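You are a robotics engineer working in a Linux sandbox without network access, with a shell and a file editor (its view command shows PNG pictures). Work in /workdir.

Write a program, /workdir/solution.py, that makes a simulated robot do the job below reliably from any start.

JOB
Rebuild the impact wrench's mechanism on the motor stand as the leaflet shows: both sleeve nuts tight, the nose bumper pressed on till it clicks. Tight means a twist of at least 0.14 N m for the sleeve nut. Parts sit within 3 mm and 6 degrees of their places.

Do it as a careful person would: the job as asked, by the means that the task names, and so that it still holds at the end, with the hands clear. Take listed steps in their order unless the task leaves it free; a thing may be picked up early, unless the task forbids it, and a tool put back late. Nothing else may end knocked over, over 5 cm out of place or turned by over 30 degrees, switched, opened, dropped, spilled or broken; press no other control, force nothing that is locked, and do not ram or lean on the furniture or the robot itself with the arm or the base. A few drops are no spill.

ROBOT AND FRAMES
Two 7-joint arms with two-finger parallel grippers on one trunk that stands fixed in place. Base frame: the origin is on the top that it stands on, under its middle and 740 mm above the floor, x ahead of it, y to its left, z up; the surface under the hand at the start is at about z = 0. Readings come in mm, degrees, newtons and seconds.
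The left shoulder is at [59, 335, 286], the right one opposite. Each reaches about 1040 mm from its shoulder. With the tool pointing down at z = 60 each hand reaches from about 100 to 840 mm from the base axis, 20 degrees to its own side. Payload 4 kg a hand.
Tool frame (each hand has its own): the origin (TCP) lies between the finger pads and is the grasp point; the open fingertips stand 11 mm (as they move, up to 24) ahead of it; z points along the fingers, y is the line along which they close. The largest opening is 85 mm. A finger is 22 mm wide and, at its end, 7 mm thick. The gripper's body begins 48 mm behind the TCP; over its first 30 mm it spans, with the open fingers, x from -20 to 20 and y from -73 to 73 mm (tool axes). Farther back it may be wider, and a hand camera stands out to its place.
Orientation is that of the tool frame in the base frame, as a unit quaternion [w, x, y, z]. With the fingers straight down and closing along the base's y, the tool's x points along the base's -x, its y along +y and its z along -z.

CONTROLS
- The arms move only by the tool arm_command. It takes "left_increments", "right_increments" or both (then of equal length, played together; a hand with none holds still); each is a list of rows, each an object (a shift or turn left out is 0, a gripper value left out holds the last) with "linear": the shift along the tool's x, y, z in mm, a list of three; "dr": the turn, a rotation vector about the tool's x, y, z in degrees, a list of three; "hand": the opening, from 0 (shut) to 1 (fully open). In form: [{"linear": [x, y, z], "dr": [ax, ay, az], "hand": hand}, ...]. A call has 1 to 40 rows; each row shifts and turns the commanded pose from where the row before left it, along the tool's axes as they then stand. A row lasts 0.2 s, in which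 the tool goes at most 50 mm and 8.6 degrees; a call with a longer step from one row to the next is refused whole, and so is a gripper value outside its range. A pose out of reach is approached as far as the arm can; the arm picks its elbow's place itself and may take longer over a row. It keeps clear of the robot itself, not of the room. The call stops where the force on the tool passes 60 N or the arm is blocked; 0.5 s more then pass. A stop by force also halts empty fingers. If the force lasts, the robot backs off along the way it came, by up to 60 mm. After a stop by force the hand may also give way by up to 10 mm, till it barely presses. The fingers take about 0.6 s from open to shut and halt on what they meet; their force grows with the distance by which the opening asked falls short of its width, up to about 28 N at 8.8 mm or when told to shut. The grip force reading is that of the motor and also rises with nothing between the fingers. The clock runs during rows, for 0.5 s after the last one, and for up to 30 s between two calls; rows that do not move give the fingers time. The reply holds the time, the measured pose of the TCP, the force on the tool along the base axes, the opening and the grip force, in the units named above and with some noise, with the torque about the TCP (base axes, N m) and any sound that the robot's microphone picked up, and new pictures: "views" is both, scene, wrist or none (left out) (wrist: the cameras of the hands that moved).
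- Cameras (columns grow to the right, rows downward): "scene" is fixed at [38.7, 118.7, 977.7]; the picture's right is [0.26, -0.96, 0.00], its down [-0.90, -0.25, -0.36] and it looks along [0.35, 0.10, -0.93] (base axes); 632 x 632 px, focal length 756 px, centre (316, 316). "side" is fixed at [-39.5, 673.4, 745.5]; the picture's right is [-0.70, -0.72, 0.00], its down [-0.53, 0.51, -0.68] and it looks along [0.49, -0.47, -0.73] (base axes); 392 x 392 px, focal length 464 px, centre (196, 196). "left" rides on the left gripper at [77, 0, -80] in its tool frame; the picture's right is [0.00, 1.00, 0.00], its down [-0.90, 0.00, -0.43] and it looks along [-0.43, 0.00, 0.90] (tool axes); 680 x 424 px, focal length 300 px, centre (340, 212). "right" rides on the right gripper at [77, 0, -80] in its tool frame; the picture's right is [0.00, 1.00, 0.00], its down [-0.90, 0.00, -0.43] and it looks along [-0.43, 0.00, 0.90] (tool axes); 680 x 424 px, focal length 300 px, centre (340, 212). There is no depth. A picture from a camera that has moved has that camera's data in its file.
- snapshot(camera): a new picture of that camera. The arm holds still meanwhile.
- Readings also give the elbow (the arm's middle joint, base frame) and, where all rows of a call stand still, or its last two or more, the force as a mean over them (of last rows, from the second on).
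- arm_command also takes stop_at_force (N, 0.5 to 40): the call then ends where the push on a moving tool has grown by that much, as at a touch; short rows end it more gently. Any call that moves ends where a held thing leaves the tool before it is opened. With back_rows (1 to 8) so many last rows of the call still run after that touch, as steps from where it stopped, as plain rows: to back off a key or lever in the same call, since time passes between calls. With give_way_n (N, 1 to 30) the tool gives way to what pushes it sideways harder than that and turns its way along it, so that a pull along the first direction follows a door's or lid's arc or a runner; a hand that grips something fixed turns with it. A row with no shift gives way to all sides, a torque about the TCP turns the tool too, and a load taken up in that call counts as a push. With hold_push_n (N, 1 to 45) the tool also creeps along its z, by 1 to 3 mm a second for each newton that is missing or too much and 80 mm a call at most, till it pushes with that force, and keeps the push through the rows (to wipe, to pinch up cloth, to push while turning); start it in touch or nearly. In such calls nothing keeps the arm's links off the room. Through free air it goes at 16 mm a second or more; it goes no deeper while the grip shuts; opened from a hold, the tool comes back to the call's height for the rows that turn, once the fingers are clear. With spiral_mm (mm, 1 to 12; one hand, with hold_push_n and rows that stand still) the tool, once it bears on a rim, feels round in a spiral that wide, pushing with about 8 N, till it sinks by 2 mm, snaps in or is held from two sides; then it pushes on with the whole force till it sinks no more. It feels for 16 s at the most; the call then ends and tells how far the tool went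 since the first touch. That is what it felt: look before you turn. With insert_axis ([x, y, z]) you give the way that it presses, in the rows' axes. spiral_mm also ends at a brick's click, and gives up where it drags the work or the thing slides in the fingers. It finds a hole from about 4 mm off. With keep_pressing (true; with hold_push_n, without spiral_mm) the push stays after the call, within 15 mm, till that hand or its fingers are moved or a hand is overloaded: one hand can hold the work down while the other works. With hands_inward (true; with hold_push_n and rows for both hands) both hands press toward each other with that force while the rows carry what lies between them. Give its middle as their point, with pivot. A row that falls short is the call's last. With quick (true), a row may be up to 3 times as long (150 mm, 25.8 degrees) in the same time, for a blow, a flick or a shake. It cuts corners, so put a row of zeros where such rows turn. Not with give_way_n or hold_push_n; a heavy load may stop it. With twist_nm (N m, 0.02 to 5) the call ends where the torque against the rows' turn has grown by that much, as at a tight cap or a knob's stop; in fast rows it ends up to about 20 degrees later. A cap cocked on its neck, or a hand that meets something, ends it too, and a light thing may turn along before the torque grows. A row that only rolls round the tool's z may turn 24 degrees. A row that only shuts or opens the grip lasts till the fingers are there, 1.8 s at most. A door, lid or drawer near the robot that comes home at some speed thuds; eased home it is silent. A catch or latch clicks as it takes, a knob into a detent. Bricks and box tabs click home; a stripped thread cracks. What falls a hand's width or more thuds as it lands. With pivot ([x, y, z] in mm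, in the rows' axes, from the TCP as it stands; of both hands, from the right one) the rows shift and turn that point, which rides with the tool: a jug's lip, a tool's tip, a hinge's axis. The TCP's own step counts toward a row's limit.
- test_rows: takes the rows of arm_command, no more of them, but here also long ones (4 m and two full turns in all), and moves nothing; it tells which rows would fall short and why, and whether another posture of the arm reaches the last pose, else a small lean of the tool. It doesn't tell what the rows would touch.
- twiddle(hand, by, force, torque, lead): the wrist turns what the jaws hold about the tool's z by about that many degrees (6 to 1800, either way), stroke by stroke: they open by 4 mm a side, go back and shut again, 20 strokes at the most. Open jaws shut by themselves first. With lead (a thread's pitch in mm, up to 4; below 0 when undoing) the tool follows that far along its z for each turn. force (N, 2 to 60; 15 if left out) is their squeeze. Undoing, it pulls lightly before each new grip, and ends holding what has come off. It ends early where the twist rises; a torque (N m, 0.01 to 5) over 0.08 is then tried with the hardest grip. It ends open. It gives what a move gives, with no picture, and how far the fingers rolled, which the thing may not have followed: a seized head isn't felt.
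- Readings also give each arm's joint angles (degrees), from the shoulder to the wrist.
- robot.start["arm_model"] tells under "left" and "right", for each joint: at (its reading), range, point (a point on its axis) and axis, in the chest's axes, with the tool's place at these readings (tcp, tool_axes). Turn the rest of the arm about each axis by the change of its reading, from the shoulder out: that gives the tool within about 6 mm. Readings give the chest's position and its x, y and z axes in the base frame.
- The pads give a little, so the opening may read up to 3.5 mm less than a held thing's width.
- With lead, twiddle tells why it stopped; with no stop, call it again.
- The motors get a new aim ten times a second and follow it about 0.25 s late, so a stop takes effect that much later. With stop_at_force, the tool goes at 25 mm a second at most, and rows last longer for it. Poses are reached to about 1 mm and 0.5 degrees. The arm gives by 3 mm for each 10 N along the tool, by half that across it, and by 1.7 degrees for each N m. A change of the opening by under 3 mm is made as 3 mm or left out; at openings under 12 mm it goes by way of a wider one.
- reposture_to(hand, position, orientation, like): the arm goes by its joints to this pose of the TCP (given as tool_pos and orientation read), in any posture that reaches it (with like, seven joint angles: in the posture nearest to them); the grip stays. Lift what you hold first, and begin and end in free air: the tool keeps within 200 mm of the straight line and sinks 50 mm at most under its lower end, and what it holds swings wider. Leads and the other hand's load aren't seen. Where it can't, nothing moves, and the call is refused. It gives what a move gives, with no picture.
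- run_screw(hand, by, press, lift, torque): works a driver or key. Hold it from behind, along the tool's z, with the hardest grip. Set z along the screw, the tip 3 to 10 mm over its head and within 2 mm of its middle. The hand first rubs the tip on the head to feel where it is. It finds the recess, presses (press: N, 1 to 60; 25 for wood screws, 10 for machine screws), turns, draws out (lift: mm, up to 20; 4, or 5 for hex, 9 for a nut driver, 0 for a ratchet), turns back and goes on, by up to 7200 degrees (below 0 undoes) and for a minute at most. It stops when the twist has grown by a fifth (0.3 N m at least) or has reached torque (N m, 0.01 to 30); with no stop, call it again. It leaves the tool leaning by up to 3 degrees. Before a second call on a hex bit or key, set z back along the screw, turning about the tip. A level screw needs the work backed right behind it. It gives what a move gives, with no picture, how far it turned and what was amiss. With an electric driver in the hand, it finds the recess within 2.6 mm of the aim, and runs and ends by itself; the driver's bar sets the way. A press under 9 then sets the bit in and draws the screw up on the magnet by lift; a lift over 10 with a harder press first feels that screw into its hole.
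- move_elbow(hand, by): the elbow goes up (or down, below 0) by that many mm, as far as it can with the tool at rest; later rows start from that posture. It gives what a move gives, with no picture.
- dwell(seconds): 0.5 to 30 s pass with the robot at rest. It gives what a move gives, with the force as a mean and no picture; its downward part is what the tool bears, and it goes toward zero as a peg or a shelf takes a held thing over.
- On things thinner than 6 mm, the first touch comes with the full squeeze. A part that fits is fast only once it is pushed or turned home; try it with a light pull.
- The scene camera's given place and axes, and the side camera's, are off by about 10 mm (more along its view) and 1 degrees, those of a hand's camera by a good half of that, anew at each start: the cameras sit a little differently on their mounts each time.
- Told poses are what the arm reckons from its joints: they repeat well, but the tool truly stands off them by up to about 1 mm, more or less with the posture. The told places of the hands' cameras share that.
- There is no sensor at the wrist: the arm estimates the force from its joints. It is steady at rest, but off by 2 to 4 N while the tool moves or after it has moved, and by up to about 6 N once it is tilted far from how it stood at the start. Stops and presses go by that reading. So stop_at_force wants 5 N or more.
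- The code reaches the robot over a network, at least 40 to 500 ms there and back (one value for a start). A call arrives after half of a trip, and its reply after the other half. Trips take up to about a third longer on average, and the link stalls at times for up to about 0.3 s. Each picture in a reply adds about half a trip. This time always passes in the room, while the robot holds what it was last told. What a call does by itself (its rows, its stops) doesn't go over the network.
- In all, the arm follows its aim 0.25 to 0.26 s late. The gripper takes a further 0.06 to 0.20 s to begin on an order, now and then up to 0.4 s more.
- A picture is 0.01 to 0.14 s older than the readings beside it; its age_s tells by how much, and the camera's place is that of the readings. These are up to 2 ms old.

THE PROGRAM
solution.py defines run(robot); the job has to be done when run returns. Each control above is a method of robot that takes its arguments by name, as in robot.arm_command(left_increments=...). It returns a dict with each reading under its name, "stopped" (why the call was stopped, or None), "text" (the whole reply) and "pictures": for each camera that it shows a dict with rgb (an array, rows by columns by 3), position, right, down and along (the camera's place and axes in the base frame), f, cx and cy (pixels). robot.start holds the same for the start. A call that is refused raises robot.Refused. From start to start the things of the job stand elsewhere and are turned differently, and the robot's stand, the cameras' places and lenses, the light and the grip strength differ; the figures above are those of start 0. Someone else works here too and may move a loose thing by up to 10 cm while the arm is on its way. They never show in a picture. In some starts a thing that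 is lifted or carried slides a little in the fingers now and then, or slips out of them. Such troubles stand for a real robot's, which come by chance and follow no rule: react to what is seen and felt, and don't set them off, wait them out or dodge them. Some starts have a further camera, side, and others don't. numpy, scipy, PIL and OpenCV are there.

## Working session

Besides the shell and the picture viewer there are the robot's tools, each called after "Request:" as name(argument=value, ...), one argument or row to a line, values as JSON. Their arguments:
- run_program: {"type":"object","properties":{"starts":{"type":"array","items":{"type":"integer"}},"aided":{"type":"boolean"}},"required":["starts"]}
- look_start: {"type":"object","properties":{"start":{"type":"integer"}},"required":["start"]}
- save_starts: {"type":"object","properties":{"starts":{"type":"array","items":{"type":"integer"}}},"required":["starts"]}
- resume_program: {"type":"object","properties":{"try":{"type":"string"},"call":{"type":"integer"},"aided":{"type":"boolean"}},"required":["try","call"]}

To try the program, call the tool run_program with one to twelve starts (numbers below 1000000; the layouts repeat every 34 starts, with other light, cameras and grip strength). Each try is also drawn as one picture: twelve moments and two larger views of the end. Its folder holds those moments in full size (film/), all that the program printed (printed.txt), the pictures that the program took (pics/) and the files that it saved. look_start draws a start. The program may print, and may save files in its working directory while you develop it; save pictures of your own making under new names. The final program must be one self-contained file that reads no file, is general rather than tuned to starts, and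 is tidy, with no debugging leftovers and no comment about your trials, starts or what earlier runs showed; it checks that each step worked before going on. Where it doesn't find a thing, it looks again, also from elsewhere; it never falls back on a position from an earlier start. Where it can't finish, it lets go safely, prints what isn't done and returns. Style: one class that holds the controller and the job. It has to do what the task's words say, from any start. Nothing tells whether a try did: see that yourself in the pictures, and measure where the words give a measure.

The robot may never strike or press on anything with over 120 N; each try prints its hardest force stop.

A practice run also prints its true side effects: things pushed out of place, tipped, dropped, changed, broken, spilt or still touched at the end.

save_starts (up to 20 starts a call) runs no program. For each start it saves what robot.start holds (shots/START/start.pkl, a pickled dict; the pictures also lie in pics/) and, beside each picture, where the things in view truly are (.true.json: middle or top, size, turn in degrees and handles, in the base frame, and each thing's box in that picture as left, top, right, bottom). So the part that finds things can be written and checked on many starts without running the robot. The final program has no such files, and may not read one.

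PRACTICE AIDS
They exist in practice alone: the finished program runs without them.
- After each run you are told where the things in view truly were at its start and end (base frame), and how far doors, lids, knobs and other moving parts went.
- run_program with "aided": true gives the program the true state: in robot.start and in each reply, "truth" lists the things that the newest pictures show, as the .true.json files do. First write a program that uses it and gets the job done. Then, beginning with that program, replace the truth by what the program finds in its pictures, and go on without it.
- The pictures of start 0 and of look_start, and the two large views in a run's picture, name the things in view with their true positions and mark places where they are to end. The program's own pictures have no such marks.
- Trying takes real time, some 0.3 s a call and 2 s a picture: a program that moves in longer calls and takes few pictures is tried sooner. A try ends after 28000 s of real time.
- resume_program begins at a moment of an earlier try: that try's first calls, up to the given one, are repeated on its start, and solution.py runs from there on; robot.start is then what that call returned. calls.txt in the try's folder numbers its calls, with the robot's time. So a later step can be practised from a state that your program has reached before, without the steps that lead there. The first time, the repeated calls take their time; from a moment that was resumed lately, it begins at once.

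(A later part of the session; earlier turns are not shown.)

```bash
cd /workdir; cat src/2_arm.py; cat /tmp/a1.txt | tail -20
```

```text
# ---------------------------------------------------------------- arm and gripper

SIDE = {'left': 1, 'right': -1}
OPEN, STANDOFF, PARKED = 85.0, 60.0, 910.0
CAMERA = frame([77, 0, -80], turn(Y, -25.48) @ turn(Z, 90))
# Tool poses for the survey by the left hand, mirrored for the right one: x, y, z, yaw, pitch.
SURVEY = [(470, 300, 270, 25, -5), (450, 180, 260, 10, -8), (430, 40, 250, -20, -15), (330, -20, 250, 80, -25),
          (250, 60, 240, 150, -20), (250, 110, 240, 200, -12), (300, 240, 250, 175, 0), (300, 310, 250, 140, 5),
          (340, 335, 250, 100, 15), (400, 335, 250, 60, 2), (380, 130, 250, 100, -20), (330, 290, 240, 85, -12)]


def fingertip(width):
    """How far the fingertips stand ahead of the TCP at this opening."""
    return np.sqrt(57.15 ** 2 - (width / 2 - 5.3) ** 2) - 32.4


@lru_cache(None)
def gripper(width):
    """The hand at this opening (whole mm) in the tool frame: its shape, and points on its surface."""
    half, tip = width / 2, float(fingertip(width))
    fingers = [Block(length, thick, 0, tip - high, tip - low, 0, side * (half + inner + thick / 2))
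               for length, inner, thick, low, high in ((22, 0, 7, 0, 37.5), (18, 7, 6.5, 7, 37), (38, 0, 31, 37, 58))
               for side in (-1, 1)]
    body = [Block(40, min(148, width + 100), 0, -78, min(-48, tip - 58)),
            Block(40, min(148, 129 + 0.3 * width), 0, -78, -52),
            drum(90, -365, -72), Block(36, 46, 0, -115, -72, -48), Block(55, 28, 0, -110, -70, 72),
            Block(60, 96, 0, -175, -130, 60)]
    points = []
    for block, pitch in zip(fingers + body, [3, 3, 4, 4, 8, 8] + [14] * 6):
        rim = np.array([point for point, _ in outline(block, 0, pitch)])
        rim = rim if block.corner else np.r_[rim, corners(block)[::2, :2]]
        levels = np.linspace(block.low, block.high, 2 + int((block.high - block.low) / (4 * pitch)))
        points += [np.c_[rim, np.full(len(rim), z)] for z in levels]
    return make_shape(fingers, 20), np.vstack(points).astype(np.float32)


def reserve(points):
    """The room kept round points of the hand: the farther back from the fingertips, the more."""
    return np.clip(0.08 * (10 - points[:, 2]), 0, 12)


def grip_poses(rows, width):
    """Tool poses in a thing's frame. A row gives the yaw and pitch, how far the fingers stand aside from a point on
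    the thing's axis, that point's height, and how far the fingertips reach past it."""
    yaw, pitch, aside, height, inset = rows.T
    return frame(height[:, None] * Z, pointing_down(yaw, pitch)) @ frame(-np.c_[aside, 0 * aside, fingertip(width) - inset])


def centred(shape, hold):
    """A round thing's pose in the tool frame, once the fingers have closed on its wall or on its two faces."""
    axis = hold[:3, 2]
    axes = Rotation.align_vectors([axis * (Y if abs(axis[1]) > 0.7 else X + Z)], [axis])[0].as_matrix() @ hold[:3, :3]
    return frame(apply(hold, shape.middle) * (X + Z) - axes @ shape.middle, axes)


def leanings(thing):
    """The angles at which the thing may be let go: those from which it falls upright, and as a last resort on its side."""
    shape = thing.kind.shape
    tipping = np.degrees(np.arctan2(shape.blocks[0].corner, shape.balance))
    sideways = [tilt for tilt, _ in thing.kind.lying[:1] if tilt_of(thing.pose) > 60]
    return np.array([0] + [lean for lean in (8, 15, 22, 30, 38, 50, 62, 70) if lean < tipping - 8] + sideways)


def leant(shape, grip, lean):
    """The thing's pose just over the floor, leaning so as to spare the hand some of its tilt."""
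    return resting(shape, turn(unit(np.cross(grip[:3, 2], -Z)), lean), np.zeros((1, 2)), 1.2)[0]


def headroom(shape, grip, width, leans):
    """The hand's clearance over the floor as it puts the thing down at each lean."""
    points = gripper(round(width + 8))[1]
    heights = apply(np.array([leant(shape, grip, lean) @ grip for lean in leans]), points)[..., 2]
    return (2 * heights - reserve(points)).min(1)


def ways_to_take(thing):
    """For each round stretch of the thing, and for a small fallen one's faces: the width, the rows, their grips and merits."""
    shape = thing.kind.shape
    for block in shape.blocks:
        length = block.high - block.low
        if block.solid and 10 < block.length == 2 * block.corner and not block.taper:
            heights = np.linspace(block.low, block.high, 5)[1:4] if length > 10 else [block.low + length / 2]
            rows = combinations([0], range(-140, 141, 10), [0, -6, 6], heights, [1, 3, 6])
            yield block.length, rows, grip_poses(rows, block.length), 0.05 * min(length, 30) - 0.04 * abs(rows[:, 3] - shape.balance)
    if thing.kind in (SUN, PLANET, BUSHING) and tilt_of(thing.pose) > 60:
        length, rows = shape.blocks[0].high, combinations([0, 180], [0], [0, -8, 8], [0], [1, 3, 6])
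        yield length, rows, frame(shape.middle, turn(X, 90)) @ grip_poses(rows, length), 0


def slanting_grips(thing):
    """For each way to take the thing: its width, and the grips all round that can put it down, with their merits."""
    leans = leanings(thing)
    yaws = frame(axes=turn(Z, np.arange(0, 360, 15) + np.degrees(np.arctan2(thing.pose[2, 1], thing.pose[2, 0]))))
    for width, rows, grips, merits in ways_to_take(thing):
        clear = np.array([headroom(thing.kind.shape, grip, width, leans) > 4 for grip in grips])
        lean, (_, pitch, aside, _, inset) = leans[clear.argmax(1)], abs(rows.T)
        merits = merits - 0.15 * aside - 6 * (inset < 3) - 0.1 * lean - 20 * (lean > 80) - 0.03 * abs(pitch - lean)
        grips = (yaws[:, None] @ grips[clear.any(1)]).reshape(-1, 4, 4)
        merits, tools = np.tile(merits[clear.any(1)], len(yaws)), thing.pose @ grips
        keep = (tilt_of(tools) > 105) & (abs(tools[:, 2, 1]) < 0.6)
        if keep.any():
            yield width, grips[keep], (merits + 0.03 * tilt_of(tools) - 3 * abs(tools[:, 2, 1]))[keep]


def read_arm(model, chest):
    """The arm's measures, from its model turned back to zero angles."""
    points = np.array(model['point'] + [model['tcp']], float) + chest
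    axes = np.array(model['axis'] + model['tool_axes'], float)
    for joint in range(7):
        undo = turn(unit(axes[joint]), -model['at'][joint])
        points[joint + 1:] = (points[joint + 1:] - points[joint]) @ undo.T + points[joint]
        axes[joint + 1:] = axes[joint + 1:] @ undo.T
    upper, fore, hand = np.diff(points[1::2, 2])
    return SimpleNamespace(shoulder=np.r_[points[0, :2], points[1, 2]], upper=upper, fore=fore, hand=hand, wall=-np.inf,
                           signs=np.round(axes[:7].sum(1)), tool=axes[7:], range=np.array(model['range']))


def posture(arm, poses):
    """For each tool pose, with the elbow up: the joint angles, the slack (the angle left to the nearest limit,
    singularity or wall), the elbow's distance from the wall, and two points of the forearm's lower half."""
    wrist = poses[:, :3, 3] - poses[:, :3, 2] * arm.hand - arm.shoulder
    span, upper, fore = norm(wrist, axis=1), arm.upper, arm.fore
    swing = np.arctan2(wrist[:, 1], wrist[:, 0])
    lean = np.arccos(wrist[:, 2] / span) - np.arccos(np.clip((upper ** 2 + span ** 2 - fore ** 2) / (2 * upper * span), -1, 1))
    bend = np.arccos(np.clip((span ** 2 - upper ** 2 - fore ** 2) / (2 * upper * fore), -1, 1))
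    rest = Rotation.from_euler('ZY', np.c_[swing, lean + bend]).inv() * Rotation.from_matrix(poses[:, :3, :3] @ arm.tool)
    angles = np.degrees(np.c_[swing, lean, 0 * swing, bend, rest.as_euler('ZYZ')])
    joints = angles * arm.signs
    elbow = upper * np.c_[np.sin(lean) * np.cos(swing), np.sin(lean) * np.sin(swing), np.cos(lean)]
    gap = arm.shoulder[1] + elbow[:, 1] - arm.wall
    forearm = arm.shoulder + np.stack([wrist + share * (elbow - wrist) for share in (0.25, 0.45)], 1)
    limits = np.c_[joints - arm.range[:, 0], arm.range[:, 1] - joints, 115 - abs(angles[:, 0]), angles[:, 1] + 30,
                   angles[:, 3] - 15, angles[:, 5] - 5, (gap - 85) / 2]
    return SimpleNamespace(joints=joints, slack=limits.min(1), gap=gap, forearm=forearm)


def sweep(start, goal, step, long_way=False):
    """Poses along the straight line to the goal; the tool rolls about its own axis the short or the long way."""
    downright = [Rotation.align_vectors([pose[:3, 2]], [-Z])[0] for pose in (start, goal)]
    first, last = (lean.inv().as_matrix() @ pose[:3, :3] for lean, pose in zip(downright, (start, goal)))
    roll = Rotation.from_matrix(last @ first.T).as_rotvec(degrees=True)[2]
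    roll -= 360 * np.sign(roll) * long_way
    leans = [lean.as_rotvec() for lean in downright]
    way = goal[:3, 3] - start[:3, 3]
    count = int(max(norm(way) / step, (abs(roll) + np.degrees(norm(leans[1] - leans[0]))) / 8)) + 1
    share = np.arange(1, count + 1) / count
    axes = Rotation.from_rotvec(leans[0] + share[:, None] * (leans[1] - leans[0])).as_matrix() @ turn(Z, share * roll)
    return frame(start[:3, 3] + share[:, None] * way, axes @ first)

sun 0 start19 [-146.  270.] [[[], []], 'NONE'] 65 s
sun 1 start20 [-36.  61.] [('l', 90, 90, 157, 425), ('l', 90, 30, 59, 323)] 49 s
sun 2 _start8 [  5. -24.] [[[], []], 'NONE'] 131 s
sun 0 start18 [-146.   23.] [('l', 90, 90, 103, 415), ('l', 90, 30, 21, 323)] 33 s
sun 1 start25 [ 29. -61.] [('l', 90, 90, 117, 415), ('l', 90, 30, 42, 183)] 38 s
sun 2 _start5 [ -5. -18.] [('l', 90, 30, 59, 423)] 11 s
sun 0 start16 [-146. -178.] [('l', 90, 90, 99, 414), ('l', 90, 30, 101, 323)] 28 s
sun 1 start20 [ 25. -61.] [('l', 90, 90, -135, 436), ('l', 90, 30, 21, 303)] 44 s
sun 2 start12 [-1. 24.] [('l', 90, 90, 143, 425), ('l', 90, 30, 119, 323)] 41 s
```

```bash
cd /workdir; sed -n 1,440p src/4_job.py
```

```text
# ---------------------------------------------------------------- the job

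class Mechanic:
    """Works both arms, one at a time, keeps track of the bench and carries out the leaflet's steps."""

    def __init__(self, robot):
        self.robot, self.reading, self.heard = robot, robot.start, ''
        chest = np.array(robot.start['chest position'])
        self.arms = {hand: read_arm(robot.start['arm_model'][hand], chest) for hand in SIDE}
        self.errors = {hand: (np.eye(4), np.eye(4)) for hand in SIDE}
        self.hand, self.board, self.hues, self.stand = 'left', None, None, None
        self.fixtures, self.loose, self.built = [], [], []
        self.held, self.hold = None, None  # the thing in the fingers, and its pose in the tool frame
        self.span, self.opening = 0, 0  # the fingers' width on it, and the width that lets it go
        self.leads = []  # where to look for the things whose places aren't known: kind and place, the likeliest first
        self.doubted = []  # kinds and places of the finds that came to nothing
        self.tried = []  # the tool poses of the grips that were set out for since the last one that held
        self.aim = self.tool()

    # ---- readings and pictures

    def call(self, control, aim=None, **arguments):
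        """Gives an order, keeps track of the pose that the arm aims at, and tells why it was stopped, if it was."""
        self.reading = getattr(self.robot, control)(**arguments)
        stopped, tool = self.reading['stopped'] or '', self.tool()
        trace(self, control, arguments, aim)  #D
        self.heard += str(self.reading.get('heard', ''))
        if stopped or aim is None or norm(tool[:3, 3] - aim[:3, 3]) > 3:
            self.aim = tool
        else:
            self.aim = nudged(aim, 0.1 * difference(tool, aim), aim[:3, 3])
        if self.held:
            self.check_grip(stopped)
        return stopped

    def check_grip(self, stopped):
        force, soft = self.sensed('gripper_force'), self.held.kind is BUMPER
        if 'left the tool' in stopped or self.width() < 3 or (soft and force < 0.7):
            self.part_with()
            raise RuntimeError('it slipped out of the fingers')
        if not soft and (force < 5 or self.width() < self.span - 3):
            raise RuntimeError('it slid in the fingers')

    def part_with(self):
        """Notes that the held thing is no longer held, and where that was."""
        self.leads.insert(0, (self.held.kind, self.aim[:2, 3]))
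        self.held = None

    def sensed(self, name):
        return np.array(self.reading[f'{self.hand}_{name}'])

    def width(self):
        return float(self.sensed('width'))

    def tool(self):
        axes = Rotation.from_quat(np.roll(self.sensed('orientation'), -1)).as_matrix()
        return self.errors[self.hand][1] @ frame(self.sensed('tool_pos'), axes)

    def camera(self):
        """The hand camera's pose in the tool frame."""
        return CAMERA @ self.errors[self.hand][0]

    def look(self):
        """A view from the hand's camera, with the fingers masked."""
        picture = self.robot.snapshot(camera=self.hand)['pictures'][self.hand]
        mount, offset = self.errors[self.hand]
        axes = Rotation.from_matrix(np.c_[picture['right'], picture['down'], picture['along']]).as_matrix()
        lens = SimpleNamespace(pose=self.camera(), f=picture['f'], centre=np.array([picture['cx'], picture['cy']]) - 0.5)
        free = np.zeros(picture['rgb'].shape[:2], np.float32)
        free[3:-3, 3:-3] = 1
        for block in gripper(round(self.width()))[0].blocks:
            grown = corners(block, 8 if self.board is None else 0.6)
            cv2.fillConvexPoly(free, cv2.convexHull(np.int32(project(lens, grown))), 0)
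        pose = offset @ frame(picture['position'], axes) @ mount
        return make_view(np.float32(picture['rgb']) / 255, pose, lens.f, lens.centre, self.hand, free)

    # ---- room to move

    def things(self):
        return [thing for thing in [self.stand, *self.built, *self.loose] if thing is not None]

    def bodies(self, skip=None):
        return [(thing.kind.shape, thing.pose) for thing in self.things() if thing is not skip]

    def summit(self):
        """The height of the highest thing."""
        return max([0] + [apply(pose, shape.rims)[:, 2].max() for shape, pose in self.bodies()])

    def floor(self, places):
        return BOARD_TOP * (beyond(self.board, BOARD_SLAB, places).max(1) < 0)

    def gaps(self, points, skip=None, most=30.0):
        """How far each point is from everything but the bench."""
        gaps = np.full(points.shape[:-1], most)
        for shape, pose in self.fixtures + self.bodies(skip):
            near = norm(points - apply(pose, shape.middle), axis=-1) < shape.reach + most
            gaps[near] = np.minimum(gaps[near], distance(shape.blocks, apply(inverse(pose), points[near])))
        return gaps

    def bench_gaps(self, points):
        return np.minimum(points[..., 2], distance(BOARD.blocks, apply(inverse(self.board), points)))

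    def clearance(self, points, skip=None):
        """How far each point is from everything. The bench, which is known best, counts as twice as far."""
        return np.minimum(2 * self.bench_gaps(points), self.gaps(points, skip, 45.0))

    def room(self, poses, width, skip=None):
        """The hand's clearance at each tool pose; the farther back from the fingertips, the more is kept in reserve."""
        points = gripper(round(width))[1]
        return (self.clearance(apply(poses, points), skip) - reserve(points)).min(-1)

    def slack(self, poses):
        """How easily the arm reaches each tool pose, with its forearm clear of everything."""
        arm = posture(self.arms[self.hand], poses)
        return np.minimum(arm.slack, self.gaps(arm.forearm, most=100.0).min(1) - 55)

    def load(self, poses):
        """Points on the held thing, at each of these tool poses."""
        return apply(poses @ self.hold, self.held.kind.shape.rims[::3]) if self.held else apply(poses, np.zeros((1, 3)))

    def ceiling(self, pose):
        """The height to which the arm can take the tool straight up from this pose."""
        reached = posture(self.arms[self.hand], raised(pose, np.arange(10, 450, 10)[:, None])).slack > 2
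        return pose[2, 3] + 10 * np.cumprod(reached).sum()

    def route(self, goal):
        """The corners of the lowest clear way to the goal (up, across, down), and which way round the wrist rolls."""
        start = self.aim
        lowest = max(start[2, 3], goal[2, 3], 0 if self.held or norm((goal - start)[:2, 3]) < 100 else 145)
        for height, long_way in itertools.product(np.arange(lowest, 430, 20), (False, True)):
            top = [raised(pose, min(height, self.ceiling(pose)) - pose[2, 3]) for pose in (start, goal)]
            across = sweep(*top, 12, long_way)
            arm = posture(self.arms[self.hand], np.r_[sweep(start, top[0], 20), across, sweep(top[1], goal, 20)])
            if arm.slack.min() > 0 and abs(np.diff(arm.joints, axis=0)).max() < 60:
                step = difference(*top)
                near = norm(step[:3]) < 6 and norm(step[3:]) < 6 and not long_way
                if near or min(self.room(across, self.width()).min(), self.clearance(self.load(across)).min()) > 12:
                    return top, long_way
        return None, False

    # ---- moves

    def command(self, rows, aim=None, **options):
        return self.call('arm_command', aim, **{f'{self.hand}_increments': rows}, **options)

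    def follow(self, poses, **options):
        """Takes the tool through these poses, a row for each; tells why it stopped short, if it did."""
        for first in range(0, len(poses), 40):
            some = poses[first:first + 40]
            rows = [{'linear': row[:3, 3].tolist(), 'dr': Rotation.from_matrix(row[:3, :3]).as_rotvec(degrees=True).tolist()}
                    for row in inverse(np.r_[[self.aim], some[:-1]]) @ some]
            stopped = self.command(rows, some[-1], **options)
            if stopped:
                return stopped
        return ''

    def glide(self, goal, step=30):
        """A straight move through free air. Fingers that merely part from something go on."""
        stopped = self.follow(sweep(self.aim, goal, step))
        if 'left the tool' in stopped:
            stopped = self.follow(sweep(self.aim, goal, step))
        if stopped:
            raise RuntimeError(stopped)

    def strayed(self):
        """Whether the elbow has left its upright place and come near the wall."""
        arm = self.arms[self.hand]
        return self.sensed('elbow')[1] - arm.wall < min(125, posture(arm, self.aim[None]).gap[0] - 25)

    def lift_elbow(self):
        self.call('move_elbow', self.aim, hand=self.hand, by=100)

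    def cross(self, goal, step, long_way=False):
        """Glides in stretches, as the elbow strays on the way. Gives up where that nears the wall; tells whether it got there."""
        arm, poses = self.arms[self.hand], sweep(self.aim, goal, step, long_way)
        stray = 6 + 0.8 * norm(apply(poses[0], -Z * arm.hand) - apply(self.aim, -Z * arm.hand))
        while len(poses) and norm(difference(goal, self.aim)) > 1:
            count = int(np.clip((self.sensed('elbow')[1] - arm.wall - 70) / stray, 1, 20))
            self.glide(poses[:count][-1], step)
            poses = poses[count:]
            if self.strayed():
                log('elbow', self.sensed('elbow')[1] - arm.wall, posture(arm, self.aim[None]).gap[0])  #D
                self.lift_elbow()
                if self.strayed():
                    return False
        return True

    def feel(self, goal, step):
        """A slow, straight move that ends at a touch; tells whether it did."""
        return bool(self.follow(sweep(self.aim, goal, step), stop_at_force=7))

    def swing(self, goal):
        """Goes by the joints to a pose high over the bench, ending with the elbow up."""
        told = inverse(self.errors[self.hand][1]) @ goal
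        stopped = self.call('reposture_to', goal, hand=self.hand, position=told[:3, 3].tolist(),
                            orientation=np.roll(Rotation.from_matrix(told[:3, :3]).as_quat(), 1).tolist(),
                            like=posture(self.arms[self.hand], goal[None]).joints[0].tolist())
        if stopped:
            raise RuntimeError(stopped)

    def travel(self, goal):
        """Takes the tool over whatever is in the way to the goal."""
        top, long_way = self.route(goal)
        log('travel', goal[:3, 3], None if top is None else round(top[0][2, 3]), long_way)  #D
        if top is not None:
            self.rise(top[0][2, 3])
            if self.cross(top[1], 35, long_way):
                if abs(self.sensed('joint angles')[2]) > 30:
                    self.lift_elbow()
                if self.cross(goal, 20):
                    return
        height = max(330, self.summit() + self.aim[2, 3] - self.load(self.aim)[:, 2].min() + 90)
        self.rise(height)
        self.swing(raised(goal, max(0, height - goal[2, 3])))
        self.glide(goal, 20)

    def rise(self, height):
        if height > self.aim[2, 3] + 1:
            self.glide(raised(self.aim, height - self.aim[2, 3]))

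    def set_fingers(self, width):
        self.command([{'hand': float(np.clip(width / OPEN, 0, 1))}, {}, {}], self.aim)

    def stand_by(self):
        """Takes the hand to its waiting place, over its own side of the bench."""
        self.rise(300)
        self.swing(frame([330, 330 * SIDE[self.hand], 380], pointing_down(90 * SIDE[self.hand])))

    def park(self):
        """Raises the arm so far that the other one can work all over the bench."""
        if self.aim[2, 3] < PARKED - 20:
            self.stand_by()
            self.swing(frame([420, 325 * SIDE[self.hand], PARKED], turn(Y, -90) @ pointing_down(90 * SIDE[self.hand])))

    def use(self, hand):
        if hand != self.hand:
            self.park()
            self.hand = hand
            self.aim = self.tool()
        if self.aim[2, 3] > 600:
            self.stand_by()

    def hands_for(self, place):
        """The hand on the place's side of the stand, and the other one."""
        return sorted(SIDE, key=lambda hand: SIDE[hand] * (self.stand.pose[1, 3] - place[1]))

    # ---- finding things

    def survey(self, shift=(0, 0, 0)):
        """Views of the whole bench by both hands."""
        views, lift = [], max(0, self.summit() - 125)
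        for hand in ('right', 'left'):
            self.use(hand)
            self.rise(240 + lift)
            for x, y, z, yaw, pitch in SURVEY:
                place = (np.array([x, y, z + lift]) + shift) * [1, SIDE[hand], 1]
                self.swing(frame(place, pointing_down(SIDE[hand] * yaw, pitch)))
                views.append(self.look())
        return views

    def views_round(self, place):
        """Views of a place from four sides."""
        views = []
        for yaw in SIDE[self.hand] * (np.array([0, 90, 180, 270]) + 35 * len(self.doubted) % 90):
            poses = np.array([frame(place, pointing_down(yaw + more, pitch)) @ frame(-CAMERA[:3, 3] - CAMERA[:3, 2] * span)
                              for span, pitch, more in itertools.product((260, 320), (0, 20, -15, 35), (0, -30, 30))])
            poses = poses[(self.slack(poses) > 5) & (self.room(poses, self.width()) > 25) & (poses[:, 2, 3] > 145)]
            with suppress(IndexError, self.robot.Refused):
                self.travel(poses[0])
                views.append(self.look())
        keep_views('round', views)  #D
        return views

    def map_bench(self):
        """Calibrates the cameras, and finds the board, what stands round it, the stand and the parts."""
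        views, self.errors = adjust_views(self.survey())
        self.aim = self.errors[self.hand][1] @ self.aim
        keep_views('survey', views)  #D
        self.find_board(views)
        self.locate(views, self.board[:2, 3], 480)

    def find_board(self, views):
        poses = resting(BOARD, np.eye(3), combinations(np.arange(250, 450, 2.5), np.arange(-280, 280, 2.5)), 0)
        pose = poses[likeness(BOARD, poses, views[::2], 32, 12).argmax()]
        self.board = fit(BOARD, pose, views, [3, 3, 0.01, 0.01, 0.01, 1])[0]
        log('board', self.board[:3, 3])  #D
        self.fixtures = fixtures(self.board, views)
        for arm in self.arms.values():
            arm.wall = self.board[1, 3] - SIDE_WALL
        places = apply(self.board, BOARD_FACE)
        self.hues = {hand: warmth(mosaic([view for view in views if view.hand == hand], places)) for hand in SIDE}

    def missing(self):
        """The kinds of the things whose places aren't known, once for each thing."""
        wanted = [STAND] + [step.kind for step in STEPS]
        for thing in self.things() + [self.held] * bool(self.held):
            wanted.remove(thing.kind)
        return wanted

    def weigh(self, kind, pose, views, reaches=(2, 1.5, 1), others=(), doubt=None):
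        """A thing fitted to the views near this pose, with the merit of the fit."""
        shape = kind.shape
        near = views_of(apply(pose, shape.middle), views)
        if not near:
            return SimpleNamespace(kind=kind, pose=pose, views=[], merit=0, vague=False)
        doubt = doubt or ([3, 3, 0.2, 0.05, 0.05, 8] if tilt_of(pose) < 2 else [3, 3, 1.5, 6, 6, 8])
        pose, share = fit(shape, pose, near, doubt, reaches, others)
        core = apply(pose, shape.core)
        hue = np.median([warmth(lookup(view.image, project(view, core))) - self.hues[view.hand] for view in near])
        merit = likeness(shape, pose[None], near)[0] + share - np.clip(max(kind.hue[0] - hue, hue - kind.hue[1]), 0, 0.25)
        return SimpleNamespace(kind=kind, pose=pose, views=[], merit=merit, vague=False)

    def suspicion(self, thing):
        """What it counts against a find that others in the same place have come to nothing."""
        return 0.08 * sum(norm(place - thing.pose[:3, 3]) < kind.shape.reach for kind, place in self.doubted if kind is thing.kind)

    def candidates(self, kind, views, centre, radius):
        """The likeliest things of this kind round a place."""
        shape, large = kind.shape, kind.shape.reach > 40
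        low, high = np.maximum(centre - radius, [50, -750]), np.minimum(centre + radius, [620, 750])
        if large:
            places = combinations(*(np.arange(a, b, 5 if shape.reach > 50 else 3.5) for a, b in zip(low, high)))
            places = places[beyond(self.board, BOARD_SLAB, places).max(1) < (30 if radius < 500 and not self.stand else 200)]
        else:
            places = busy_places(views, low, high, shape.reach)
        slabs = [(self.board, BOARD_SLAB)]
        if self.stand and kind is not STAND:
            slabs += [(self.stand.pose, STAND_FOOT), (self.stand.pose, STAND_PLATE)]
        poses = likeliest(shape, rest_poses(kind, places, slabs), list(map(coarse, views)) if large else views)
        others = [] if kind is STAND else self.bodies()
        for other, pose in others + self.fixtures:
            poses = poses[distance(other.blocks, apply(inverse(pose) @ poses, shape.core[:20])).min(1) > -1.5]
        found = []
        while len(poses) and len(found) < 12:
            close = frame(combinations(np.arange(-3, 3.1), np.arange(-3, 3.1), [0])) @ poses[0]
            pose = close[likeness(shape, close, views).argmax()]
            thing = self.weigh(kind, pose, views, (4, 3, 2, 1.5, 1) if large else (2, 1.5, 1), others)
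            rims = apply(thing.pose, shape.rims)
            afloat = min([self.bench_gaps(rims).min()] + [distance(other.blocks, apply(inverse(at), rims)).min() for other, at in others])
            thing.merit *= (1 + len(views_of(apply(thing.pose, shape.middle), views, 3))) / 4
            thing.merit -= 0.06 * np.clip(abs(afloat) - 1, 0, 5) + 0.2 * (tilt_of(thing.pose) / 180) ** 2 + self.suspicion(thing)
            found.append(thing)
            middles = apply(poses, shape.middle)
            apart = norm(middles - middles[0], axis=1) > max(5, 0.3 * shape.reach)
            poses = poses[apart | (poses[:, :3, 2] @ poses[0, :3, 2] < 0.9)]
        return found

    def locate(self, views, centre, radius, only=None, lowest=SURE):
        """Looks for the missing things round a place. The plainest are taken first, and their edges blanked for the rest."""
        rest = list(views)
        for least in (0.9, 0.7, lowest):
            kinds = {kind.name: kind for kind in self.missing() if only is None or kind is only}.values()
            if not kinds:
                return
            leaflet = [body for body in self.fixtures if body[0] is LEAFLET]
            for k, view in enumerate(views):
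                rest[k] = without(view, self.bodies() + [(BOARD, self.board)] * (least < 0.9), leaflet)
            found = [thing for kind in kinds for thing in self.candidates(kind, rest, centre, radius)]
            for thing in sorted(found, key=lambda thing: -thing.merit):
                if thing.merit > least and thing.kind in self.missing() and not any(overlapping(thing, other) for other in self.things()):
                    thing.vague = only is None and thing.merit < PLAIN
                    self.admit(thing, views)
                elif least == lowest and thing.kind in self.missing():
                    log('  not', thing.kind.name, apply(thing.pose, thing.kind.shape.middle).round(1), round(tilt_of(thing.pose)), round(thing.merit, 2)) if thing.merit > 0.2 else 0  #D
                    self.leads.append((thing.kind, thing.pose[:2, 3]))

    def admit(self, thing, views):
        """Adds a found thing to those known. Its pins tell which way round the stand is."""
        log('found', thing.kind.name, apply(thing.pose, thing.kind.shape.middle).round(1), round(tilt_of(thing.pose)), round(thing.merit, 2))  #D
        near = views_of(apply(thing.pose, thing.kind.shape.middle), views, 10)
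        thing.views = near[:3]
        if thing.kind is STAND:
            turned = self.weigh(STAND, thing.pose @ frame(axes=turn(Z, 180)), views)
            self.stand = max(thing, turned, key=lambda stand: fit(PIN_HEADS, stand.pose, near, [0.3] * 6, (1.5, 1))[1])
        else:
            self.loose.append(thing)

    def on_stand(self, step, views):
        """The step's part as the views show it best on its way down to its place."""
        heights = {step.place[2], step.place[2] + step.proud, *(gate - 1.5 for gate in step.gates)}
        poses = [self.stand.pose @ frame((*step.place[:2], height)) for height in sorted(heights)]
        rest, found = [without(view, self.bodies()) for view in views], []
        for pose in poses:
            part, alone = (self.weigh(step.kind, pose, some, others=self.bodies(), doubt=[0.7, 0.7, 1.5, 0.3, 0.3, 4])
                           for some in (views, rest))
            part.merit = (part.merit + alone.merit) / 2 - self.suspicion(part)
            found.append(part)
        log('on stand', [(round(float((inverse(self.stand.pose) @ thing.pose)[2, 3]) - step.place[2], 1), round(float(thing.merit), 2)) for thing in found])  #D
        return max(found, key=lambda thing: thing.merit + 0.1 * self.in_place(thing, step))

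    def in_place(self, thing, step):
        """Whether the thing sits in the step's place, or would with only its screwing or pressing left to do."""
        offset = difference(inverse(self.stand.pose) @ thing.pose, frame(step.place))
        period = thing.kind.period
        turned = abs((offset[5] + period / 2) % period - period / 2) if period else 0
        return norm(offset[:2]) < 2.5 and -2.5 < offset[2] < 2.5 + step.proud and tilt_of(thing.pose) < 5 and turned < 5

    def search_leads(self, step, lowest):
        """Looks from close by round the likeliest places of a part that is missing, or was seen only vaguely."""
        for thing in self.loose:
            if thing.kind is step.kind and thing.vague:
                self.miss(thing)
        places = [place for kind, place in self.leads if kind is step.kind]
        self.leads = [lead for lead in self.leads if lead[0] is not step.kind]
        for _ in range(3):
            if places and step.kind in self.missing():
                centre = places[0]
                places = [place for place in places if norm(place - centre) > 80]
                self.use(self.hands_for(centre)[0])
                near_stand = norm(centre - self.stand.pose[:2, 3]) < 70
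                views = self.views_round(np.r_[centre, (self.stand.pose[2, 3] + step.place[2]) * near_stand])
                if views and near_stand:
                    part = self.on_stand(step, views)
                    self.loose += [part] * bool(part.merit > SEEN + 0.1 * (not self.in_place(part, step)))
                if views:
                    self.locate(views, centre, 150, step.kind, lowest)

    def search(self, step):
        """Looks for the step's part if its place isn't known: where it is likeliest, then all over the bench."""
        for shift, lowest in ((None, SURE), ((25, -10, 0), 0.42), ((-10, -35, 10), 0.28)):
            if shift and (self.stand is None or step.kind in self.missing()):
                views = self.survey(shift)
                keep_views('again', views)  #D
                known, self.loose, self.leads = self.loose, [], []
                self.locate(views, self.board[:2, 3], 700)
                for thing in known:
                    if thing.kind in self.missing() and not any(overlapping(thing, other) for other in self.things()):
                        self.loose.append(thing)
            if self.stand:
                self.search_leads(step, lowest)
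        if self.stand is None or step.kind not in [thing.kind for thing in self.loose]:
            raise LookupError('not found: ' + ', '.join(kind.name for kind in self.missing()))

    # ---- planning grips

    def overhead(self, step):
        """The height over the stand's base at which the step's part is first lined up."""
        return max(step.gates[0] + 25, self.summit() - self.stand.pose[2, 3] + 20)
```

```bash
cd /workdir; sed -n 441,870p src/4_job.py
```

```text
    def serves(self, hand, step):
        """Whether this hand can hold the step's part high enough over its place."""
        tools = frame((*step.place[:2], self.overhead(step) + step.kind.tip + 35), pointing_down(np.arange(0, 360, 60)))
        return posture(self.arms[hand], self.stand.pose @ tools).slack.max() > 3

    def placings(self, step, grip):
        """Poses of the part on the stand, turned in each way that fits, and how good each is with this grip."""
        poses = frame(step.place, turn(Z, np.arange(0, 360, step.kind.period or 5)))
        tools = self.stand.pose @ poses @ grip
        room = np.minimum(self.room(tools, step.kind.width), self.room(tools, step.kind.width + 7))
        slack = np.minimum(self.slack(tools), self.slack(raised(tools, self.overhead(step) - step.place[2])))
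        return poses, np.where(slack > 3, np.minimum(room, 12) + 0.01 * np.minimum(slack, 40), -99)

    def free_spots(self, thing, lean):
        """Roomy places on the hand's side of the board or table, where the thing could be put; the best first."""
        spread = thing.kind.shape.reach if lean > 80 else norm(thing.kind.shape.rims[:, :2], axis=1).max()
        places = self.board[:2, 3] + combinations(range(-160, 161, 20), range(-460, 461, 20))
        places = places[(SIDE[self.hand] * (places[:, 1] - self.stand.pose[1, 3]) > -90) & (places[:, 0] > 190)]
        out = beyond(self.board, BOARD_SLAB, places).max(1)
        spots = np.c_[places, self.floor(places)]
        free = np.minimum(self.gaps(spots + 5 * Z, thing, 200.0) - spread, 130 if lean > 80 else 55)
        reach = self.slack(frame(spots + 20 * Z, pointing_down(0)))
        keep = ((out < -spread - 15) | (out > spread + 35)) & (free > 20) & (reach > 8)
        costs = 0.08 * norm(places - thing.pose[:2, 3], axis=1) + 40 * (out > 0) - free
        spots = spots[keep][np.argsort(costs[keep])]
        cells = np.unique(spots[:, :2] // 60, axis=0, return_index=True)[1]
        return spots[np.sort(cells)[:30]]

    def staging(self, thing, grip, width, steepest=180):
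        """A tool pose that puts the thing, held like this, down on a free spot; None if there is none.

        It is laid on its side only where the hand could then take it nearer to its top."""
        shape, leans = thing.kind.shape, leanings(thing)
        slant = np.degrees(np.arctan2(grip[2, 0], -grip[2, 2]))
        regrip = frame(axes=turn(Y, (np.copysign(60, slant) - slant) * (abs(grip[2, 1]) < 0.7)))
        for lean in leans[(leans < steepest) & (headroom(shape, grip, width, leans) > 3)]:
            for spot in self.free_spots(thing, lean):
                tools = frame(spot, turn(Z, np.arange(0, 360, 20))) @ leant(shape, grip, lean) @ grip
                needed = [tools, backed(tools, 45), raised(tools, 80)]
                needed += [backed(tools @ regrip, way) for way in (12, STANDOFF) if lean > 80]
                slack = np.minimum.reduce([self.slack(poses) for poses in needed])
                if slack.max() > 10:
                    room = np.minimum.reduce([self.room(poses[slack > 10], width + 8, thing) for poses in needed])
                    if room.max() > 3:
                        return tools[slack > 10][np.argmax(np.minimum(room, 10) + 0.02 * slack[slack > 10])]
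        return None

    def usable(self, thing, width, grips, merits):
        """Plans for the best of these grips that the arm reaches and the hand has room for."""
        tools = thing.pose @ grips
        slack = np.minimum.reduce([self.slack(backed(tools, way)) for way in (0, STANDOFF)] + [self.slack(raised(tools, 50))])
        alike = sum(norm((tools - tool)[:, :3] * [20, 20, 20, 1], axis=(1, 2)) < 12 for tool in self.tried)
        merits = merits + 0.05 * np.minimum(slack, 40) - 4 * alike
        order = np.array([k for k in np.argsort(-merits) if slack[k] > 3], int)
        for first, opening in itertools.product(range(0, len(order), 100), (width + 12, width + 7)):
            some = order[first:first + 100]
            some = some[distance(thing.kind.shape.blocks, apply(grips[some], gripper(round(width + 4))[1])).min(1) > 0.7]
            room = np.minimum.reduce([self.room(backed(tools[some], way), size, thing)
                                      for way, size in ((0, width), (0, opening), (15, opening), (STANDOFF, opening))])
            if room.max(initial=0) > 2.5:
                return [SimpleNamespace(pose=thing.pose, grip=grips[k], width=width, opening=opening, merit=merits[k] + min(free, 8))
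                        for k, free in zip(some, room) if free > 2.5]
        return []

    def square_plan(self, thing, step):
        """The best grip from straight above that also serves to put the part on; None if there is none."""
        kind = thing.kind
        rows = combinations(range(0, 360, 10), [0], [8 * (kind is SUN)], [kind.tip], [0])
        plans = self.usable(thing, kind.width, grip_poses(rows, kind.width), 0) if tilt_of(thing.pose) < 2 else []
        for plan in plans if kind.period else ():
            plan.merit += self.placings(step, plan.grip)[1].max()
        return max((plan for plan in plans if plan.merit > 0), key=lambda plan: plan.merit, default=None)

    def slanting_plan(self, thing):
        """The best grip by which the thing can be stood on a free spot; None if there is none."""
        plans, poses = [], [thing.pose]
        if thing.kind in REVERSIBLE and tilt_of(thing.pose) > 60:
            poses.append(thing.pose @ frame(2 * thing.kind.shape.middle, turn(X, 180)))
        for pose in poses:
            thing.pose = pose
            for width, grips, merits in slanting_grips(thing):
                plans += self.usable(thing, width, grips, merits)
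        plans = sorted(plans, key=lambda plan: -plan.merit)[:20]
        return next((plan for steepest in (80, 180) for plan in plans
                     if self.staging(thing, plan.grip, plan.width, steepest) is not None), None)

    def plan_pick(self, thing, step):
        """Chooses the hand and the grip for the thing, to do the step or else to put it down; None if there is none."""
        working, hands = self.hand, self.hands_for(thing.pose[:2, 3])
        if len(self.tried) % 4 == 3 or (step and not self.serves(hands[0], step)):
            hands.reverse()
        for hand in hands:
            self.hand = hand
            square = step and self.serves(hand, step) and self.square_plan(thing, step)
            plan = square or self.slanting_plan(thing)
            self.hand = working
            if plan:
                thing.pose, plan.hand, plan.square = plan.pose, hand, bool(square)
                log('plan', thing.kind.name, hand, plan.square, 'pitch', round(180 - tilt_of(plan.grip)), 'pick', round(180 - tilt_of(thing.pose @ plan.grip)), 'w', plan.width, plan.opening, 'merit', round(plan.merit, 1))  #D
                return plan
        return None

    # ---- picking up and putting down

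    def miss(self, thing):
        """Marks the thing as one that has to be found again."""
        self.loose = [other for other in self.loose if other is not thing]
        self.leads.insert(0, (thing.kind, thing.pose[:2, 3]))

    def doubt(self, thing):
        self.miss(thing)
        self.doubted.append((thing.kind, thing.pose[:3, 3]))

    def nearest(self, step):
        """The loose part for this step that is nearest to its place; fallen and troublesome ones come last."""
        place = apply(self.stand.pose, np.array(step.place))
        return min((thing for thing in self.loose if thing.kind is step.kind),
                   key=lambda thing: norm(thing.pose[:3, 3] - place) + 400 * (tilt_of(thing.pose) > 5) + 2000 * self.suspicion(thing))

    def sight(self, thing):
        """Looks at a loose thing from close by and corrects its pose; tells how far off that was."""
        view, kind, before, others = self.look(), thing.kind, thing.pose, self.bodies(thing)
        upright = tilt_of(before) < 2
        yaws = np.arange(-kind.period / 2, kind.period / 2, 6) if upright and kind.period else [0]
        poses = nudged(before, combinations(range(-12, 13), range(-12, 13), [0], [0], [0], yaws), before[:3, 3])
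        here, there = (self.weigh(kind, pose, [view], (3, 2, 1.5, 1, 1), others)
                       for pose in (before, poses[likeness(kind.shape, poses, [view]).argmax()]))
        seen = there if there.merit > here.merit + 0.04 else here
        log('sight', kind.name, difference(seen.pose, before), round(here.merit, 2), round(there.merit, 2))  #D
        show('sight', view, [(kind.shape, seen.pose)])  #D
        if seen.merit < 0.42 - self.suspicion(thing):
            self.doubt(thing)
            raise RuntimeError('it is no longer where it was')
        off = norm(apply(seen.pose, kind.shape.rims) - apply(before, kind.shape.rims), axis=1).max()
        thing.views = [view] + thing.views[:3] * bool(off < 4)
        thing.pose = seen.pose if upright else self.weigh(kind, seen.pose, thing.views, others=others).pose
        return off

    def make_room(self, thing):
        """Moves the nearest thing that lies close by this one to a free spot; tells whether there was one to move."""
        near = [(distance(other.kind.shape.blocks, apply(inverse(other.pose) @ thing.pose, thing.kind.shape.rims)).min(), other)
                for other in self.loose if other is not thing]
        for gap, other in sorted(near, key=lambda entry: entry[0]):
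            if gap < 35 and self.plan_pick(other, None):
                log('make room', other.kind.name, gap)  #D
                self.grasp(other)
                self.set_down()
                return True
        return False

    def grasp(self, thing, step=None):
        """Closes the fingers on the thing; tells whether they hold it from straight above, as the step needs."""
        for _ in range(3):
            plan = self.plan_pick(thing, step) or (step and self.make_room(thing) and self.plan_pick(thing, step))
            if not plan:
                self.doubt(thing)
                raise RuntimeError('neither hand can get at it')
            self.use(plan.hand)
            self.tried.append(thing.pose @ plan.grip)
            self.set_fingers(plan.opening)
            self.travel(backed(thing.pose @ plan.grip, STANDOFF))
            if self.sight(thing) < 4 and self.room(thing.pose @ plan.grip, plan.opening, thing) > 1.5:
                break
            self.tried.pop()
        self.miss(thing)
        self.opening = plan.width + 7
        self.glide(backed(thing.pose @ plan.grip, 22), 15)
        if self.feel(thing.pose @ plan.grip, 3):
            raise RuntimeError('the fingers met something on their way down')
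        self.set_fingers(BUMPER_SQUASHED if thing.kind is BUMPER else 0)
        if self.sensed('gripper_force') < 0.7 or (thing.kind is not BUMPER and abs(self.width() - plan.width - 0.5) > 3):
            self.doubt(thing)
            raise RuntimeError('the fingers closed on something else')
        self.held, self.span, self.tried = thing, self.width(), []
        self.hold = centred(thing.kind.shape, inverse(self.tool()) @ thing.pose)
        self.inspect(self.look(), [1.5, 0.5, 0.05, 0.1, 0.1, 3] if plan.square else [1.5, 0.5, 1, 0.1, 2, 2])
        return plan.square

    def inspect(self, view, doubt, may_have_slid=False):
        """Measures how the held thing sits between the fingers, unless they squash it out of shape."""
        if self.held.kind is BUMPER:
            return
        shape, tool = self.held.kind.shape, self.tool()
        own = [view._replace(pose=self.camera())]
        others = [(other, inverse(tool) @ pose) for other, pose in self.bodies()]
        hold, share = fit(shape, self.hold, own, doubt, (3, 2, 1.5, 1, 1), others)
        log('in hand', difference(hold, self.hold), round(share, 2))  #D
        if may_have_slid:
            tips = fingertip(self.width())
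            overlap = tips - apply(self.hold, shape.rims)[:, 2].min()
            ways, swings = combinations(np.arange(0, min(overlap, 30)), range(-30, 31, 3)).T
            poses = nudged(self.hold, np.c_[np.outer(ways, -tool[2, :3]), np.outer(swings, Y)], Z * (tips - 6))
            slid, slid_share = fit(shape, poses[likeness(shape, poses, own).argmax()], own, [1, 0.3, 2, 0.1, 3, 3], (2, 1.5, 1), others)
            log('  slid?', difference(slid, self.hold), round(slid_share, 2), slid_share > 1.5 * share + 0.12)  #D
            if slid_share > 1.5 * share + 0.12:
                hold = slid
        self.hold = hold
        true_hold(self)  #D
        show('hand', own[0], [(shape, hold)], others)  #D

    def fetch(self, step):
        """Takes the step's part up from straight above. Where it can't be taken so, it is first stood on a free spot."""
        for _ in range(4):
            if self.grasp(self.nearest(step), step):
                self.glide(raised(self.aim, 45 if step.kind is NUT else 20), 8)
                return
            self.set_down()
        raise RuntimeError('it will not stand for a grip from above')

    def free_pose(self):
        """A tool pose that puts the held thing down on a free spot."""
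        goal = self.staging(self.held, inverse(self.hold), self.opening - 7)
        if goal is None:
            raise RuntimeError('there is no free spot to put it down')
        return goal

    def set_down(self):
        """Lifts the held thing, stands it on a free spot and lets go."""
        thing, shape = self.held, self.held.kind.shape
        self.glide(raised(self.aim, 20), 8)
        goal = self.free_pose()
        self.travel(raised(goal, 20))
        pose = goal @ self.hold
        self.inspect(self.look(), [0.5, 0.3, 0.5, 0.1, 2, 1], True)
        goal = pose @ inverse(self.hold)
        self.glide(raised(goal, 12))
        self.feel(raised(goal, -6), 1.5)
        self.release()
        place = apply(pose, shape.middle)[None, :2]
        righting = Rotation.align_vectors([Z], [pose[:3, 2]])[0].as_matrix() if tilt_of(pose) < 80 else np.eye(3)
        thing.pose, thing.views = resting(shape, righting @ pose[:3, :3], place, self.floor(place))[0], []
        self.loose.append(thing)

    def release(self):
        """Opens the fingers and draws them back."""
        if self.held:
            self.part_with()
        if self.width() < self.opening - 2:
            self.set_fingers(self.opening)
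        if self.aim[2, 3] < 230:
            back = backed(self.aim, 45)
            self.glide(back if self.room(back, self.width()) > 0 else raised(self.aim, 45), 9)

    def let_go(self):
        """Lowers whatever is still in the fingers, however it hangs there, onto the bench, and takes the hand away."""
        if self.held and self.gaps(self.load(self.aim)).min() > 3:
            self.span = self.width()
            path = sweep(self.aim, self.grounded(), 10)
            if min(self.gaps(self.load(path)).min(), self.room(path, self.span).min()) < 2:
                self.travel(raised(self.free_pose(), 30))
            self.feel(raised(self.grounded(), -4), 3)
        self.release()

    def grounded(self):
        """The tool pose straight below, at which the held thing reaches the bench."""
        load = self.load(self.aim)
        return raised(self.aim, -(load[:, 2] - self.floor(load[:, :2])).min())

    # ---- putting on

    def check_stand(self, view):
        """Corrects the stand's pose, and with it those of the parts on it, by a close view."""
        others = self.bodies(self.stand) + [(self.held.kind.shape, self.tool() @ self.hold)]
        before = self.stand.pose
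        pose, share = fit(STAND.shape, before, [view], [2, 2, 0.05, 0.05, 0.05, 2], (4, 3, 2, 1.5, 1, 1), others)
        log('stand', difference(pose, before), round(share, 2))  #D
        show('stand', view, [(STAND.shape, pose)], others)  #D
        if share < 0.25:
            found = self.candidates(STAND, self.views_round(before[:3, 3] + 50 * Z), before[:2, 3], 130)
            pose = max(found, key=lambda stand: stand.merit).pose
            pose = pose @ frame(axes=turn(Z, 180.0 * (pose[:3, 0] @ before[:3, 0] < 0)))
            log('stand again', difference(pose, before), max(stand.merit for stand in found))  #D
        for thing in [self.stand] + self.built:
            thing.pose = pose @ inverse(before) @ thing.pose

    def whereabouts(self):
        """Where the held part's base is, in the stand's frame."""
        return (inverse(self.stand.pose) @ self.tool() @ self.hold)[:3, 3]

    def height(self):
        return self.whereabouts()[2]

    def over(self, place, height):
        """The tool pose that holds the part at this height over its place."""
        return self.stand.pose @ raised(place, height - place[2, 3]) @ inverse(self.hold)

    def line_up(self, place, height):
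        """Holds the part over its place, and measures both anew."""
        self.travel(self.over(place, height))
        view = self.look()
        self.inspect(view, [1, 0.5, 0.05, 0.1, 0.1, 3], True)
        if tilt_of(self.hold) < 172:
            raise RuntimeError('it hangs askew in the fingers')
        self.check_stand(view)

    def lower(self, step, place):
        """Lowers the part, feeling for its way where it catches; tells whether it went on."""
        rest, heights = step.place[2] + step.proud, [step.gates[0] + 7]
        while heights[-1] > rest - 3:
            heights.append(heights[-1] - (1.5 if any(-3 < heights[-1] - gate < 7 for gate in (*step.gates, rest)) else 4))
        self.travel(self.over(place, heights[0]))
        self.follow(np.array([self.over(place, height) for height in heights[1:]]), stop_at_force=7)
        log('down at', round(self.height() - rest, 1))  #D
        before = np.inf
        while rest + 2.5 < self.height() < before - 1:
            before = self.height()
            self.command([{}] * 3, hold_push_n=8, spiral_mm=3)
            log('spiral', round(self.height() - rest, 1), self.reading['stopped'])  #D
        return self.height() < max(rest + 2.5, step.gates[-1] - 5) and norm(self.whereabouts()[:2] - step.place[:2]) < 5

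    def insert(self, step):
        """Brings the held part to its place on the stand."""
        poses, merits = self.placings(step, inverse(self.hold))
        place, hover, clear = poses[merits.argmax()], step.gates[0] + 8, self.overhead(step)
        log('placing', round(np.degrees(np.arctan2(place[1, 0], place[0, 0]))), round(merits.max(), 1))  #D
        self.line_up(place, clear)
        if self.feel(self.over(place, hover), 4):
            self.glide(self.over(place, clear))
            raise RuntimeError('it meets the stand too early')
        for _ in range(3):
            self.line_up(place, hover)
            if self.lower(step, place):
                return
            self.glide(raised(self.aim, hover - self.height()), 6)
        self.glide(raised(self.aim, clear - self.height()))
        raise RuntimeError('it will not go on')

    def tighten(self, step):
        """Screws the held nut down till it is tight."""
        self.part_with()
        if tilt_of(self.aim) < 178.5:
            self.set_fingers(self.opening)
            upright = Rotation.align_vectors([-Z], [self.aim[:3, 2]])[0].as_matrix() @ self.aim[:3, :3]
            self.glide(frame([*apply(self.stand.pose, np.array(step.place))[:2], self.aim[2, 3]], upright))
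        for expected in (step.proud / 2, 1, 1, 1, 1, 1):
            stopped = self.call('twiddle', hand=self.hand, by=1800, torque=NUT_TWIST, lead=NUT_LEAD)
            log('twiddle', round(self.height() - step.place[2], 1), stopped)  #D
            if 'twist' in stopped and self.height() < step.place[2] + 3:
                return
            if stopped:
                self.call('twiddle', hand=self.hand, by=-540, lead=-NUT_LEAD)
                raise RuntimeError('it does not run down its thread: ' + stopped)
            self.glide(raised(self.aim, min(0, step.place[2] + expected - self.height())))
        raise RuntimeError('it does not come tight')

    def press(self, step):
        """Presses the bumper down with the fingertips; tells whether it has clicked."""
        width = 33
        reach = frame(Z * (step.kind.shape.rims[:, 2].max() + fingertip(width)), pointing_down(0))
        poses, merits = self.placings(step, reach)
        for attempt in range(3):
            sector = np.arange(len(poses)) * 6 // len(poses) % 3 == attempt
            tool = self.stand.pose @ poses[sector][merits[sector].argmax()] @ reach
            self.set_fingers(width)
            self.travel(raised(tool, 25))
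            self.feel(raised(tool, -2), 1.5)
            log('touch', round(self.tool()[2, 3] - tool[2, 3], 1))  #D
            self.command([{}] * 8, hold_push_n=26)
            log('pressed', round(self.tool()[2, 3] - tool[2, 3], 1), self.heard)  #D
            self.glide(raised(tool, 45), 9)
            self.set_fingers(self.opening)
            if 'snap' in self.heard or 'click' in self.heard:
                return True
        return False

    def put_on(self, step):
        """Does one step of the leaflet from wherever its part is now, and checks it."""
        part = self.nearest(step)
        there = self.in_place(part, step)
        if not there:
            self.fetch(step)
            self.insert(step)
        elif step.kind is NUT:
            self.grasp(part, step)
        if self.held:
            if step.kind is NUT:
                self.tighten(step)
                step = step._replace(proud=0)
            self.release()
            view = self.look()
            part = self.on_stand(step, [view])
            show('sits', view, [(step.kind.shape, part.pose)], self.bodies())  #D
            if part.merit < SEEN or not self.in_place(part, step):
                raise RuntimeError('it is not seen in its place')
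        self.miss(part)
        if step.kind is BUMPER and not self.press(step):
            self.doubt(part)
            raise RuntimeError('it has not clicked')
        part.pose = self.stand.pose @ frame(step.place)
        self.built.append(part)

    def carry_out(self, step):
        """Tries the step till it has worked; tells whether it has."""
        log('\n=====', step.kind.name)  #D
        self.heard = ''
        for attempt in range(12):
            try:
                if attempt:
                    self.let_go()
                if self.board is None:
                    self.map_bench()
                self.search(step)
                self.put_on(step)
                return True
            except (RuntimeError, ValueError, self.robot.Refused) as trouble:
                print(f'{step.kind.name}: {trouble}')
                log('!!!', trouble, traceback.format_exc() if isinstance(trouble, ValueError) else '')  #D
            except LookupError as trouble:
                print(trouble)
                log(traceback.format_exc())  #D
                break
        return False

    def run(self):
        done = len(list(itertools.takewhile(self.carry_out, STEPS)))
        for tidy in (self.let_go, self.park):
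            try:
                tidy()
            except (RuntimeError, self.robot.Refused) as trouble:
                print(f'while taking the hand away: {trouble}')
        print('Done.' if done == len(STEPS) else 'Not put on: ' + ', '.join(step.kind.name for step in STEPS[done:]))


def run(robot):
    Mechanic(robot).run()
```

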